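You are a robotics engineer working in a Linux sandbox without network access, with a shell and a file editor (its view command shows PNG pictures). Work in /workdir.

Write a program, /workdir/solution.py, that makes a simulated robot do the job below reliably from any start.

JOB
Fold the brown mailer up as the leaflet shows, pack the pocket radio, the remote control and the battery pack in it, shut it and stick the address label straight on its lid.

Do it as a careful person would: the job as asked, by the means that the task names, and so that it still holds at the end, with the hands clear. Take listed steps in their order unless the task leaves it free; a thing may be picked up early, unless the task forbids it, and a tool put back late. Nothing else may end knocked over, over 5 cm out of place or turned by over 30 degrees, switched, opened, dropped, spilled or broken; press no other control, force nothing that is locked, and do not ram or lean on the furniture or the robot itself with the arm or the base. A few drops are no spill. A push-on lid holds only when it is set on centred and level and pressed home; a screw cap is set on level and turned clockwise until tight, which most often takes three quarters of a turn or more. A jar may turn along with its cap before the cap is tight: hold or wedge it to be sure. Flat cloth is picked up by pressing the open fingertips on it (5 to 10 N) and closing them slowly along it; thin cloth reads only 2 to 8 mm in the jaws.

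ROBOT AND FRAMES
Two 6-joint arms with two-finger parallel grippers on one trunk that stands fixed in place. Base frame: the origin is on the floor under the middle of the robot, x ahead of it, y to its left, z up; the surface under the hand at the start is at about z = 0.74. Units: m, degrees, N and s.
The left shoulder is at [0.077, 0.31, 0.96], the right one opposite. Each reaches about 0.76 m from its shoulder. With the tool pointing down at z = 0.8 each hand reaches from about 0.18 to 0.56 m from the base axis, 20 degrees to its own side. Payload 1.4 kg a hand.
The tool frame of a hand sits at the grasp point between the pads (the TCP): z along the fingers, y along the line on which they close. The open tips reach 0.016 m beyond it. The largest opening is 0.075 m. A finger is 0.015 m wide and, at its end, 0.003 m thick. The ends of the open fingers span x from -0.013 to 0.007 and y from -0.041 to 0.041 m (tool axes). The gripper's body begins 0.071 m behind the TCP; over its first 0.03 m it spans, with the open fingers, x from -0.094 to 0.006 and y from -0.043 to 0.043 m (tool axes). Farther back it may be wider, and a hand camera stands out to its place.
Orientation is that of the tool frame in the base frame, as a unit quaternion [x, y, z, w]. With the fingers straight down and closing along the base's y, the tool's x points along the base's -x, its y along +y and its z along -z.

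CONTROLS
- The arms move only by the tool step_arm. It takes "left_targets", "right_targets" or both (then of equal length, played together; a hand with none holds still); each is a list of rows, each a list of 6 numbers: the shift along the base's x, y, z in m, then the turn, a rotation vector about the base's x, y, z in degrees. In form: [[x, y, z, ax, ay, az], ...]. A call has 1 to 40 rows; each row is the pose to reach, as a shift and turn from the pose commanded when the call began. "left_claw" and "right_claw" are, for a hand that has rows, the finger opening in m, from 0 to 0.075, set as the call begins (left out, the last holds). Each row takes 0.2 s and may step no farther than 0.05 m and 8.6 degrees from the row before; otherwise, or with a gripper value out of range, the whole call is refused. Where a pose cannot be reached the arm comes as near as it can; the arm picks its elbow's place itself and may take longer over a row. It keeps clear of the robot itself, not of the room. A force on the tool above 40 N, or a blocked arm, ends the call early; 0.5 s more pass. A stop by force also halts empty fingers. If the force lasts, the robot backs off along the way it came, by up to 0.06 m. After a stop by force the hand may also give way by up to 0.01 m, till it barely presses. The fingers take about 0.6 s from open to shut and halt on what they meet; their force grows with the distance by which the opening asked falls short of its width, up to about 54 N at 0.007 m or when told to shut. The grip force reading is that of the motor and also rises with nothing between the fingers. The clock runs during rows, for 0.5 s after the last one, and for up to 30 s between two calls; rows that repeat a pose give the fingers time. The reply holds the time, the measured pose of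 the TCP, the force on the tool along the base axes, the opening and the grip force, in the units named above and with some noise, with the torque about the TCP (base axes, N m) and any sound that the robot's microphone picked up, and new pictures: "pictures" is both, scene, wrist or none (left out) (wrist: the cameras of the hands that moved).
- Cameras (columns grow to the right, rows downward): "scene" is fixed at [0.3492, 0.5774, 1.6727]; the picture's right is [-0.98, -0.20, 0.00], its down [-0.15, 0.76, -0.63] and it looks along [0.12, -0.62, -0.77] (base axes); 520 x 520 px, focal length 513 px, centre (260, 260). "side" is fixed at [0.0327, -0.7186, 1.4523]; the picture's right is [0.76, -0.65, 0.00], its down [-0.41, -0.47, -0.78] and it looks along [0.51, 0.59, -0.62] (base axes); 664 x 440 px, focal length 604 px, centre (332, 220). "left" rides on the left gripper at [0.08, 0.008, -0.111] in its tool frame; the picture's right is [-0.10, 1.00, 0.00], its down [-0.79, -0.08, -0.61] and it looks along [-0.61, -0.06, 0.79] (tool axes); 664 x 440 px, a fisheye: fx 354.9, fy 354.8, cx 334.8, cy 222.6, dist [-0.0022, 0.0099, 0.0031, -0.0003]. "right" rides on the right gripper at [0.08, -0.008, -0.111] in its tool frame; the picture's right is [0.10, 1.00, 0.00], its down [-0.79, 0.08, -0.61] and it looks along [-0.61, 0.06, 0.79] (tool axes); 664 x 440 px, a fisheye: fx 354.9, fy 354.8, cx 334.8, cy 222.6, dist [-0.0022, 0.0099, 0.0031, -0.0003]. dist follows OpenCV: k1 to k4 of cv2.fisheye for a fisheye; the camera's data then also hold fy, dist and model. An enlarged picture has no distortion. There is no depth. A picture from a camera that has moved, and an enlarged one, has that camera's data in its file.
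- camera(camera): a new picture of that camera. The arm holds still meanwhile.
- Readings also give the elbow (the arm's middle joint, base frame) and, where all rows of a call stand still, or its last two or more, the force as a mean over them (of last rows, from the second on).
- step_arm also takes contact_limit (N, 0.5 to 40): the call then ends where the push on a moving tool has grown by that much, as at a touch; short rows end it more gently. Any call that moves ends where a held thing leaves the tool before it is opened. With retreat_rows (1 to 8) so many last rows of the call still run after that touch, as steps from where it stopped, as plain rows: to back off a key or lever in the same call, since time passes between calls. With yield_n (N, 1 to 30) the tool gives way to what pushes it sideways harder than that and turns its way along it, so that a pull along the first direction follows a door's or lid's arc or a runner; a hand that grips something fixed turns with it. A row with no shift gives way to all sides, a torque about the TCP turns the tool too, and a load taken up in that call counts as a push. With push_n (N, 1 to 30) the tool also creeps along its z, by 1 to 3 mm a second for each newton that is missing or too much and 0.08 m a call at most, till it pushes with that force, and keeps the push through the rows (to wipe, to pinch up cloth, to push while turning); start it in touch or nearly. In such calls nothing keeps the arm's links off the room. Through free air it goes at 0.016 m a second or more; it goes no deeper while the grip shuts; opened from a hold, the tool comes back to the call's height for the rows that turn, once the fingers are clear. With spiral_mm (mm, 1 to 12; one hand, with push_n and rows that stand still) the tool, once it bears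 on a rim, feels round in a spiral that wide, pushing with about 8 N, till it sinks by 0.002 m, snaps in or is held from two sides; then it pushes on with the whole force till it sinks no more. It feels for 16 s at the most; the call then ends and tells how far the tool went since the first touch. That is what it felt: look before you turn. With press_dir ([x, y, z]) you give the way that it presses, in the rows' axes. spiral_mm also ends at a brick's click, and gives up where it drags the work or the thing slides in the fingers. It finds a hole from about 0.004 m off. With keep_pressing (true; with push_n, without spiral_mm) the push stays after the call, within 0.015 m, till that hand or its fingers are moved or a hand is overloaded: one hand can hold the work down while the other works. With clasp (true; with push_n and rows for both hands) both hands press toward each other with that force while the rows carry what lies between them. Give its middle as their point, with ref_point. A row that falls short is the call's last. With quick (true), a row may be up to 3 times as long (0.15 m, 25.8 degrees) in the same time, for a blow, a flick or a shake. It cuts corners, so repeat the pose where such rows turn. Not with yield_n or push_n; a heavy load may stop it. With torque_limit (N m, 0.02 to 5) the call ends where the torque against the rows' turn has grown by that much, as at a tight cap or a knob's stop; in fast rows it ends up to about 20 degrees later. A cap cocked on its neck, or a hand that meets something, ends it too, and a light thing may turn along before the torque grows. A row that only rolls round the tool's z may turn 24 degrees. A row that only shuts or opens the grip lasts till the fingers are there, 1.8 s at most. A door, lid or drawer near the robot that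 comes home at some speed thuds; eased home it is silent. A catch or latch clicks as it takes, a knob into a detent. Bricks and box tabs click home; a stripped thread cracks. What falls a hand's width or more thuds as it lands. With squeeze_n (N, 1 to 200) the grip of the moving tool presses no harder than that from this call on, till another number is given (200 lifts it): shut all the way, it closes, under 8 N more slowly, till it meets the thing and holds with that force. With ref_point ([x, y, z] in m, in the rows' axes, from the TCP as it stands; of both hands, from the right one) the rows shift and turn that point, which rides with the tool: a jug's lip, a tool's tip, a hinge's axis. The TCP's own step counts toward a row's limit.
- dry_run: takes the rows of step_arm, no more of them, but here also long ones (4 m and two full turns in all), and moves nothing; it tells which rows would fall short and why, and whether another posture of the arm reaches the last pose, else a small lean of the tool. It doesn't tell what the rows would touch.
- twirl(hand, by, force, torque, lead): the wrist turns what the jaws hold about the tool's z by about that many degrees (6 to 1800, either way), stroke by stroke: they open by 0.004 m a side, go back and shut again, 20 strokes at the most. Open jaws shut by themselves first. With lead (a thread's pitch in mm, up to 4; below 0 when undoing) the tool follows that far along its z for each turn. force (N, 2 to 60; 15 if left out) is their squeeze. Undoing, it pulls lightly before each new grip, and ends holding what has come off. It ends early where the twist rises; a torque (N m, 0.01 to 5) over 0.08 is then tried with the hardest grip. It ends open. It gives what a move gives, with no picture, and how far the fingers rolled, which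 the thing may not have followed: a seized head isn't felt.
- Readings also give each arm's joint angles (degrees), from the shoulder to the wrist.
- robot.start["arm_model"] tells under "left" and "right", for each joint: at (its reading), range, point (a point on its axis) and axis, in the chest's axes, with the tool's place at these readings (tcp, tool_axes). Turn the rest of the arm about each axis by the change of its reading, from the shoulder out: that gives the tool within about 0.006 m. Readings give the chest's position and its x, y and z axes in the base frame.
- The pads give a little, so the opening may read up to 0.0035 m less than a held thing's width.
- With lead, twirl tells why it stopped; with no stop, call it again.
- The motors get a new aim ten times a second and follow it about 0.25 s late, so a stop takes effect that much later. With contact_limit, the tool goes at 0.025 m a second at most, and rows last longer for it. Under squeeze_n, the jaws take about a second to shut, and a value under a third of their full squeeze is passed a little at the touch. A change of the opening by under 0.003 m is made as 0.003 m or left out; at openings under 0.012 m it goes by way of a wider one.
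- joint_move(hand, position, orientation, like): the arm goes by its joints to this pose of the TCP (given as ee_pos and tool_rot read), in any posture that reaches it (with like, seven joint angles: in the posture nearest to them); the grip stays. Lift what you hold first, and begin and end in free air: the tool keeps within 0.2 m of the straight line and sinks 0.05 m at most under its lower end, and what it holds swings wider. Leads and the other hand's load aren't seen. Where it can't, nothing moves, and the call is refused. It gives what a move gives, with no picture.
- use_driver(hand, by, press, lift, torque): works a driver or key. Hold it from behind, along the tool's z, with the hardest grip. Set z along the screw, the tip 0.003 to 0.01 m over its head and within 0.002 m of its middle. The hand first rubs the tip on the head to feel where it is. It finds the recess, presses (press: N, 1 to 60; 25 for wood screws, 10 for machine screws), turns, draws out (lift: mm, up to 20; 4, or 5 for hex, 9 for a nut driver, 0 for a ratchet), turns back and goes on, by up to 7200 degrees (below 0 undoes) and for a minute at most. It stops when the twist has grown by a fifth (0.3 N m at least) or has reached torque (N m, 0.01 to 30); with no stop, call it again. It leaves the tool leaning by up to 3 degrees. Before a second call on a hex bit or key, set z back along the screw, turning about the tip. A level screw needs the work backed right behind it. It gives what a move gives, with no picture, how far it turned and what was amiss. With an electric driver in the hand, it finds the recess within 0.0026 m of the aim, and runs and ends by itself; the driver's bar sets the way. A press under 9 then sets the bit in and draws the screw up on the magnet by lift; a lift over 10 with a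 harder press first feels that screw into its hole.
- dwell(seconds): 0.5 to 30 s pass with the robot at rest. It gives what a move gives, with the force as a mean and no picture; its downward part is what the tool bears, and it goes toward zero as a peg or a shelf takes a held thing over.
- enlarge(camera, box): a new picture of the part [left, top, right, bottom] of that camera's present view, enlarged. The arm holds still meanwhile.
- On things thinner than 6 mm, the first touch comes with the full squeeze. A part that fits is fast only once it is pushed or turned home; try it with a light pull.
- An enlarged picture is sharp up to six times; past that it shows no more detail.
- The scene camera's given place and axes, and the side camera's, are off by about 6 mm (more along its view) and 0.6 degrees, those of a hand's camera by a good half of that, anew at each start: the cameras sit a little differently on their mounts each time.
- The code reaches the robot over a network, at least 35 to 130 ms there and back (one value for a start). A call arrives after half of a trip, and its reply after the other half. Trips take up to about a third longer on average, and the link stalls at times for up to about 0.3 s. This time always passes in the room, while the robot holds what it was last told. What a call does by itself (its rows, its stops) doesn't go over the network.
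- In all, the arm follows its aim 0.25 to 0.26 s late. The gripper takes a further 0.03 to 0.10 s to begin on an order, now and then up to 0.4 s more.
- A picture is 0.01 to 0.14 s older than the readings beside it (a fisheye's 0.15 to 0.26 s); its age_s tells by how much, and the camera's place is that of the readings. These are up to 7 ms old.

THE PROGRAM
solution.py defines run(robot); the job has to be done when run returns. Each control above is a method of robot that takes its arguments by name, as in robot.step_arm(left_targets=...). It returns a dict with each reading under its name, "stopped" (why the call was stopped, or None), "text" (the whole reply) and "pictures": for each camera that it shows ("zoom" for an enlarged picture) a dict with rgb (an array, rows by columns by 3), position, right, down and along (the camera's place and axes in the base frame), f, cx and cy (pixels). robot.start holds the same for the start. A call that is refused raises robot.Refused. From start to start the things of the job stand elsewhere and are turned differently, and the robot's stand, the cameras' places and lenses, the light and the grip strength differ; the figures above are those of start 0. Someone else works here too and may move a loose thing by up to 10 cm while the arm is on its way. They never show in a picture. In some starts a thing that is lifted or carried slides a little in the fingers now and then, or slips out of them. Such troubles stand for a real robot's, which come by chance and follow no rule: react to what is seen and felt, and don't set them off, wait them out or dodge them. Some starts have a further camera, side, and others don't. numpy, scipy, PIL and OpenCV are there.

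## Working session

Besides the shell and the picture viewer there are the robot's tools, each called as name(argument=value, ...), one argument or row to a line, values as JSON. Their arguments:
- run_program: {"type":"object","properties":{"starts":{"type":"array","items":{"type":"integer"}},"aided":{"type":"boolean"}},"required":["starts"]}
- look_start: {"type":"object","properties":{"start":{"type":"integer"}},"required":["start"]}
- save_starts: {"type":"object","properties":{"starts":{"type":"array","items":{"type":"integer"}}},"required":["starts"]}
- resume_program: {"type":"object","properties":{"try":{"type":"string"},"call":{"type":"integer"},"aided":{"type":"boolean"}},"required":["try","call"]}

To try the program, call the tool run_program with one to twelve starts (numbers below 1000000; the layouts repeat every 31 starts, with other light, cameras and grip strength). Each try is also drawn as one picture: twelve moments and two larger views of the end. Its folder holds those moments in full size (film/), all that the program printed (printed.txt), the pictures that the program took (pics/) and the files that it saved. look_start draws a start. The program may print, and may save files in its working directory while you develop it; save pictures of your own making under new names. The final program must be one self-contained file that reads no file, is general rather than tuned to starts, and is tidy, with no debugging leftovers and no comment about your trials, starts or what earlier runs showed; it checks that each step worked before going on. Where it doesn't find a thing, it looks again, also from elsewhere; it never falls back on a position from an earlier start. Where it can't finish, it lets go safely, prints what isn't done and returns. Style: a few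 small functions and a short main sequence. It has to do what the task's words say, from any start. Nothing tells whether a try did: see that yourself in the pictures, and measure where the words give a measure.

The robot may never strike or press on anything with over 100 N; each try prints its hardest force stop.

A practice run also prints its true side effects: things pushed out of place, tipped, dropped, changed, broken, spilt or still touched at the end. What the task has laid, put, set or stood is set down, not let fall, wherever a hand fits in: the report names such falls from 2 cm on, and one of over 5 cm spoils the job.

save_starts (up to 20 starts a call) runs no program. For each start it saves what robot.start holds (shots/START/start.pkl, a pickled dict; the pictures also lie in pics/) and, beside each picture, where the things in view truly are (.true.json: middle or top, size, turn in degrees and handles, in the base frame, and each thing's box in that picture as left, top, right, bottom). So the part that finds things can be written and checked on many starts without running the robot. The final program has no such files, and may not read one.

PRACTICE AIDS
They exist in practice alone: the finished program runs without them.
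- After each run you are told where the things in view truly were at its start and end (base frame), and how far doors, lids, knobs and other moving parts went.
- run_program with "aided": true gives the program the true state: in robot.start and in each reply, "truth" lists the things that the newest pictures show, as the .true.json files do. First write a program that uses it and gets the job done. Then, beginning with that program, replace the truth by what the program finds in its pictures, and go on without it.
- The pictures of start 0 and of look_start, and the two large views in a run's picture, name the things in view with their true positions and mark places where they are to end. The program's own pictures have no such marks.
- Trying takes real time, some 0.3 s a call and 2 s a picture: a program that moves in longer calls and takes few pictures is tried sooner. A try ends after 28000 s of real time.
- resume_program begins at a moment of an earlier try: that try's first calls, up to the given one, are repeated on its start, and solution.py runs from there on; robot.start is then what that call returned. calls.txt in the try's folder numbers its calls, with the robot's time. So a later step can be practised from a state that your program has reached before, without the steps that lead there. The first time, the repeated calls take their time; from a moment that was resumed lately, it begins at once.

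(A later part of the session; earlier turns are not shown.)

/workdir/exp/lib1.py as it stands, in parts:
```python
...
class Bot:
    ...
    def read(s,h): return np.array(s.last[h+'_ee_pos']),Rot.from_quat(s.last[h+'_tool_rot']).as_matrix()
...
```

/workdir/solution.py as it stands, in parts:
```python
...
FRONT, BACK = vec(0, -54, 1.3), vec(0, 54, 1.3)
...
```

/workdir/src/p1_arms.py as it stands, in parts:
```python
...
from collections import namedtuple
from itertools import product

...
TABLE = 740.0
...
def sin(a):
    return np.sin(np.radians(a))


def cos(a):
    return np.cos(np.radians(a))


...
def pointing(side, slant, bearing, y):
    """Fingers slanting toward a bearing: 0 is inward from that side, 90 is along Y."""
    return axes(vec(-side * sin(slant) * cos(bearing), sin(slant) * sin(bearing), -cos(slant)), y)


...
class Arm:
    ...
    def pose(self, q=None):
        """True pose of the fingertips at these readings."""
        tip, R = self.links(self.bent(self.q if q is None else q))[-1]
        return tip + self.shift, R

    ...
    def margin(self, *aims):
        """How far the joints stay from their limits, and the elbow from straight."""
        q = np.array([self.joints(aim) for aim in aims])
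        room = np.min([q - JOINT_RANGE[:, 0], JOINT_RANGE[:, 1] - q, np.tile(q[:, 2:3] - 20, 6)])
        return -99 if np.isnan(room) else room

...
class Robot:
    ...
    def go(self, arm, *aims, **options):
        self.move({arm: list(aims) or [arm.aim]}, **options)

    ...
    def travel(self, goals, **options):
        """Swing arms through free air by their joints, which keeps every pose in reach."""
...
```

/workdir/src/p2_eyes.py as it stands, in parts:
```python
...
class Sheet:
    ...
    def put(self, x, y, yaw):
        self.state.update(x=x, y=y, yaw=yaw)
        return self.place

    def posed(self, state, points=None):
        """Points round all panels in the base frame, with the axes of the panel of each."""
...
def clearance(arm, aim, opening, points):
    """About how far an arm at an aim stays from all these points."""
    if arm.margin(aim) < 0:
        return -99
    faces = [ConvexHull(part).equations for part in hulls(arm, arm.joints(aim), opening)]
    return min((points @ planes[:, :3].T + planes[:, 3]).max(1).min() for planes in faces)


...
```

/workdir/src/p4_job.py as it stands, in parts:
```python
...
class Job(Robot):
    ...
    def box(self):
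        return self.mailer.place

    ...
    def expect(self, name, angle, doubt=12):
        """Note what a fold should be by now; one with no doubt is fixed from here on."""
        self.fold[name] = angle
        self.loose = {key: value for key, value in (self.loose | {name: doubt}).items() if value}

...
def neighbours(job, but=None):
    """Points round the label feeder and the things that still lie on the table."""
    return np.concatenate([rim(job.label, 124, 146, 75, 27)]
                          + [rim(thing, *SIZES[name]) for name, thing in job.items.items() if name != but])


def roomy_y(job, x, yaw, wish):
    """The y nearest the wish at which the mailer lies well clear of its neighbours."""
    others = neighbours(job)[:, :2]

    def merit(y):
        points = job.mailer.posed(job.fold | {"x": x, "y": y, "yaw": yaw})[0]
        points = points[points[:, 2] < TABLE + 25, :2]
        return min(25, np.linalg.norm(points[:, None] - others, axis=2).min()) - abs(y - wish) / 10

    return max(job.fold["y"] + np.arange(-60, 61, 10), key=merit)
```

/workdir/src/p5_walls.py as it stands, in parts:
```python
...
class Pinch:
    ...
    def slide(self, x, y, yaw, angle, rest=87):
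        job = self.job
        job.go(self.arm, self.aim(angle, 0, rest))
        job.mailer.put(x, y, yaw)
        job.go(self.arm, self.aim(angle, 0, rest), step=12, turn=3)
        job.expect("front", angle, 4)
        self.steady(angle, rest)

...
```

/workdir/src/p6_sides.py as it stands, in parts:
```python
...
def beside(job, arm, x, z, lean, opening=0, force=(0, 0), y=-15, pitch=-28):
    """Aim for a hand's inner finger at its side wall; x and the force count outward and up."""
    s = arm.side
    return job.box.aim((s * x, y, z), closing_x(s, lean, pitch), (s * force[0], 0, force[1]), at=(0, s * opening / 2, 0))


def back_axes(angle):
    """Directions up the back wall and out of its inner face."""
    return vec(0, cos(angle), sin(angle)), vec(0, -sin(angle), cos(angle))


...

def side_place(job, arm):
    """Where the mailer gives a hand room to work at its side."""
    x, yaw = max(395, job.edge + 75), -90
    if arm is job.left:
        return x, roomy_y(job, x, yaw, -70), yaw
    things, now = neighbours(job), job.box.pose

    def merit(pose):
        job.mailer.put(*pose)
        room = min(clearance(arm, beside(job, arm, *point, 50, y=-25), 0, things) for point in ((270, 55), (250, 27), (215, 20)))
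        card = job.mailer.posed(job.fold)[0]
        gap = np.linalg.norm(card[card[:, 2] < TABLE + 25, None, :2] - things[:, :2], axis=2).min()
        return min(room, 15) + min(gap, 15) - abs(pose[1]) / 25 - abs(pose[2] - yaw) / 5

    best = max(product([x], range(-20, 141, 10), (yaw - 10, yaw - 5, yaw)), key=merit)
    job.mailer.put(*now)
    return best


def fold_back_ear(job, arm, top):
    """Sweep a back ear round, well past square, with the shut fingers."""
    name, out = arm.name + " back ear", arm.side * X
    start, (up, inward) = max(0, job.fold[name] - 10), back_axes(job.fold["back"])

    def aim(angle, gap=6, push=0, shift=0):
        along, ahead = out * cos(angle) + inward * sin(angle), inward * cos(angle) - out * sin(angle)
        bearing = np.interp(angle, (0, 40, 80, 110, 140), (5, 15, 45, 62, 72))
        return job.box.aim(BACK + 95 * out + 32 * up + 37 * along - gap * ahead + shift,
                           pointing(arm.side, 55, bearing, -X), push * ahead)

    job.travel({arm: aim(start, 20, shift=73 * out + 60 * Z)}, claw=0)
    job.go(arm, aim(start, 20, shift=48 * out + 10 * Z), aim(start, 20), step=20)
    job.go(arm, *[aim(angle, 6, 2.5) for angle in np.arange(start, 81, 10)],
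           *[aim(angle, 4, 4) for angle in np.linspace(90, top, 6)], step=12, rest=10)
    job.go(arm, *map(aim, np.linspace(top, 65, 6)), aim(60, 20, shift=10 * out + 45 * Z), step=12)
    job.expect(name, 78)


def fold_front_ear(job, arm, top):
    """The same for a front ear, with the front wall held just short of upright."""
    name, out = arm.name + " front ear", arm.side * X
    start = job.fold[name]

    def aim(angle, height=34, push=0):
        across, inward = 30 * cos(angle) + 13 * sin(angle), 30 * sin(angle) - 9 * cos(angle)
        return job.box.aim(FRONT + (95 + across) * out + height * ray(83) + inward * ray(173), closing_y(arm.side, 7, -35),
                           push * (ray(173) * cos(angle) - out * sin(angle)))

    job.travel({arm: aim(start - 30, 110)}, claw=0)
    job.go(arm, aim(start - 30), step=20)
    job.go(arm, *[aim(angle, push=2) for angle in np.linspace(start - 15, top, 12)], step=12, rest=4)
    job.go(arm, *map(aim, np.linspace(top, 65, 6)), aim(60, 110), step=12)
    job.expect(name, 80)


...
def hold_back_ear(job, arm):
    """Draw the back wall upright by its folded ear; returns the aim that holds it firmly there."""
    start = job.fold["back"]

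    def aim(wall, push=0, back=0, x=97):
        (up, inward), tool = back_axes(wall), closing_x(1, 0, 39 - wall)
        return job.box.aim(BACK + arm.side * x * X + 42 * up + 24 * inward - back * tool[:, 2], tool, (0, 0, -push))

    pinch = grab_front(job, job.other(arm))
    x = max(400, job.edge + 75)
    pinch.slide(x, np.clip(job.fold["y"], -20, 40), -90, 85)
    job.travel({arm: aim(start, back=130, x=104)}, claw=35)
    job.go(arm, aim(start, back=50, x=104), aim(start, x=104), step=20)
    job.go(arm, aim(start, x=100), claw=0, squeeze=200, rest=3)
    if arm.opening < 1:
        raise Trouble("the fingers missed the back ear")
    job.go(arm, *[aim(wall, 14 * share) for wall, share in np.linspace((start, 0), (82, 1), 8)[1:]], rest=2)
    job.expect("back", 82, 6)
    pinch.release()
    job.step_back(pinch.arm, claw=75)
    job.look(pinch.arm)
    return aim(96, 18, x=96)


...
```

```bash
cd /workdir; python3 - <<'E'
import re
p=open('src/p4_job.py').read()
p=p.replace('''def roomy_y(job, x, yaw, wish):''','''def headroom(job, arm, aims, opening=0, but=None):
    """How far an arm at these aims stays from the other things, the trunk and its joints' limits."""
    trunk = [(165, y, 830) for y in range(-400, 401, 20)]
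    shoulder = [arm.shoulder + (125 * cos(a), 125 * sin(a), z) for a in range(-90, 91, 10) for z in (-90, -50, -15)]
    points = np.r_[neighbours(job, but), trunk, shoulder]
    return min(2 * arm.margin(*aims), *[clearance(arm, aim, opening, points) for aim in aims])


def roomy_y(job, x, yaw, wish):''')
open('src/p4_job.py','w').write(p)
p=open('src/p6_sides.py').read()
a=p.index('def side_place'); b=p.index('def fold_back_ear')
p=p[:a]+'''def side_place(job, arm):
    """Where the mailer gives a hand room to work at its side."""
    x, now = max(395, job.edge + 75), job.box.pose
    if arm is job.left:
        return x, roomy_y(job, x, -90, -70), -90
    things = neighbours(job)[:, :2]

    def merit(pose):
        job.mailer.put(*pose)
        aims = [beside(job, arm, *point, 50, y=-25) for point in ((270, 55), (250, 27), (215, 20))]
        room = headroom(job, arm, aims + [ear_aim(job, arm, 0, 20, shift=30 * X + 15 * Z)])
        card = job.mailer.posed(job.fold)[0]
        gap = np.linalg.norm(card[card[:, 2] < TABLE + 25, None, :2] - things, axis=2).min()
        return min(room, 15) + min(gap, 15) / 2 - abs(pose[1]) / 25 - abs(pose[2] + 90) / 5 - (pose[0] - x) / 10

    best = max(product((x, x + 20), range(-20, 141, 16), (-98, -90)), key=merit)
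    job.mailer.put(*now)
    return best


def ear_aim(job, arm, angle, gap=6, push=0, shift=0):
    """Aim for the shut fingers behind a back ear that is folded by that angle."""
    out, (up, inward) = arm.side * X, back_axes(job.fold["back"])
    along, ahead = out * cos(angle) + inward * sin(angle), inward * cos(angle) - out * sin(angle)
    bearing = np.interp(angle, (0, 40, 80, 110, 140), (5, 15, 45, 62, 72))
    return job.box.aim(BACK + 95 * out + 32 * up + 37 * along - gap * ahead + shift,
                       pointing(arm.side, 55, bearing, -X), push * ahead)


'''+p[b:]
a=p.index('def fold_back_ear'); b=p.index('def fold_front_ear')
p=p[:a]+'''def fold_back_ear(job, arm, top):
    """Sweep a back ear round, well past square."""
    name, out, aim = arm.name + " back ear", arm.side * X, partial(ear_aim, job, arm)
    start = max(0, job.fold[name] - 10)
    job.travel({arm: aim(start, 20, shift=55 * out + 85 * Z)}, claw=0)
    job.go(arm, aim(start, 20, shift=30 * out + 15 * Z), aim(start, 20), step=20)
    job.go(arm, *[aim(angle, 6, 2.5) for angle in np.arange(start, 81, 10)],
           *[aim(angle, 4, 4) for angle in np.linspace(90, top, 6)], step=12, rest=10)
    job.go(arm, *map(aim, np.linspace(top, 65, 6)), aim(60, 20, shift=10 * out + 45 * Z), step=12)
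    job.expect(name, 78)


'''+p[b:]
p=p.replace('''    x = max(400, job.edge + 75)
    pinch.slide(x, np.clip(job.fold["y"], -20, 40), -90, 85)
''','''    pinch.slide(max(400, job.fold["x"]), np.clip(job.fold["y"], -20, 90), -90, 85)
''')
open('src/p6_sides.py','w').write(p)
p=open('src/p1_arms.py').read()
p=p.replace('from itertools import product','from functools import partial\nfrom itertools import product')
open('src/p1_arms.py','w').write(p)
E
time ./dr; python3 dry.py 8 12 19 22 26 27 3 20 -pose -zzz
```

```text
calls 265 rows 1613
calls 158 rows 1143
fold_back_ear:66<fold_side:116 lhand:left front ear n31 0:1 2:1 | rhand:right front ear n31 0:1 2:1 | lhand:pack n1 30:11
fold_back_ear:68<fold_side:116 lhand:left front ear n31 0:2 2:2 | rhand:right front ear n31 0:1 2:1
grab_front:24<fold_side:107 lhand:left inner n31 0:2 2:2
grab_front:25<fold_side:107 lhand:left inner n31 0:2 2:2
slide:145<fold_side:108 lhand:left inner n31 0:2 2:2
slide:147<fold_side:108 lhand:left inner n31 0:2 2:2
steady:153<slide:149<fold_side:108 lhand:left inner n31 0:2 2:2
steady:153<fold_side:118 lhand:left inner n31 0:2 2:2
raise_outer:96<fold_side:116 lhand:left inner n31 0:2 2:2
raise_outer:98<fold_side:116 lhand:left inner n31 0:2 2:2 | lhand:radio n10 14:11 28:11
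release:159<fold_side:121 lhand:left inner n31 0:1 2:1
release:160<fold_side:121 lhand:left inner n31 0:1 2:1
release:161<fold_side:121 lhand:left inner n31 0:2 2:2
grab_front:24<hold_back_ear:178<lock_side:212 lhand:left inner n31 0:2 2:2
grab_front:25<hold_back_ear:178<lock_side:212 lhand:left inner n31 0:2 2:2
slide:145<hold_back_ear:179<lock_side:212 lhand:left inner n31 0:2 2:2
slide:147<hold_back_ear:179<lock_side:212 lhand:left inner n31 16:1 24:1
steady:153<slide:149<hold_back_ear:179<lock_side:212 lhand:left inner n31 0:2 2:2
release:159<hold_back_ear:187<lock_side:212 lhand:left inner n28 0:2 2:2
release:160<hold_back_ear:187<lock_side:212 lhand:left inner n28 0:1 2:1
release:161<hold_back_ear:187<lock_side:212 lhand:left inner n28 0:2 2:2 | LR n23 8:27 16:27
roll_inner:141<lock_side:213 lhand:left inner n28 0:2 2:2 | rhand:right inner n28 0:1 2:1
roll_inner:142<lock_side:213 lhand:left inner n28 0:3 2:3 | rhand:right inner n28 0:3 2:3
seat_tabs:160<lock_side:218 LR n28 0:8 2:8
seat_tabs:161<lock_side:218 LR n28 0:11 2:11
seat_tabs:165<lock_side:218 LR n28 0:12 2:12
seat_tabs:166<lock_side:218 LR n28 0:20 2:20
slide:147<raise_back:177 rhand:shoulder n2 6:134 18:134
steady:153<slide:149<raise_back:177 rhand:shoulder n2 6:134 18:134
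fold_side card:radio n1 6:4
lock_side card:radio n1 6:4
raise_outer:97<fold_side:116 lhand:radio n10 8:9 14:9 | lhand:control n1 26:10 | rhand:feeder n1 19:12
hold_back_ear:188<lock_side:212 LR n5 8:39 16:39
pry_front:77<raise_front:114 r margin n2 20:-13 17:-8 | q n2 20:4 17:4
pry_front:78<raise_front:114 r margin n2 20:-13 17:-8 | q n2 20:4 17:4
pry_front:79<raise_front:114 r margin n2 20:-9 17:-7 | q n2 20:4 17:4
hold_back_ear:180<lock_side:212 r margin n1 20:2
lock_left TROUBLE the right arm can't reach [456 n3 26:0 19:0
fold_back_ear:65<fold_side:116 lhand:pack n1 30:6
8 [412   6 -97] [385  -4 -92] [395   6 -90] [395 140 -90] [400  90 -90] [400  90 -90]
12 [ 339 -135  -74] [ 385 -155  -92] [ 395 -155  -90] [395 -20 -90] [400 -20 -90] [400 -20 -90]
19 [333  57 -61] [385  27 -92] [395  27 -90] [415 140 -98]22 [308 -44 -83] [385 -64 -92] [395 -54 -90] [395  76 -90] [400  76 -90] [400  76 -90]
26 [391   7 -97] [385  57 -92] [395  57 -90] [415 140 -98]27 [ 314   35 -102] [385  15 -92] [395  15 -90] [395 140 -90] [400  90 -90] [400  90 -90]
3 [389 -14 -63] [385 -64 -92] [395 -74 -90] [395  60 -90] [400  60 -90] [400  60 -90]
20 [478  22 -96] [421 -58 -92] [421 -68 -90] [421  76 -90] [421  76 -90] [421  76 -90]
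calls 268 rows 1623
real	1m26.008s
user	2m42.905s
sys	0m2.432s
```

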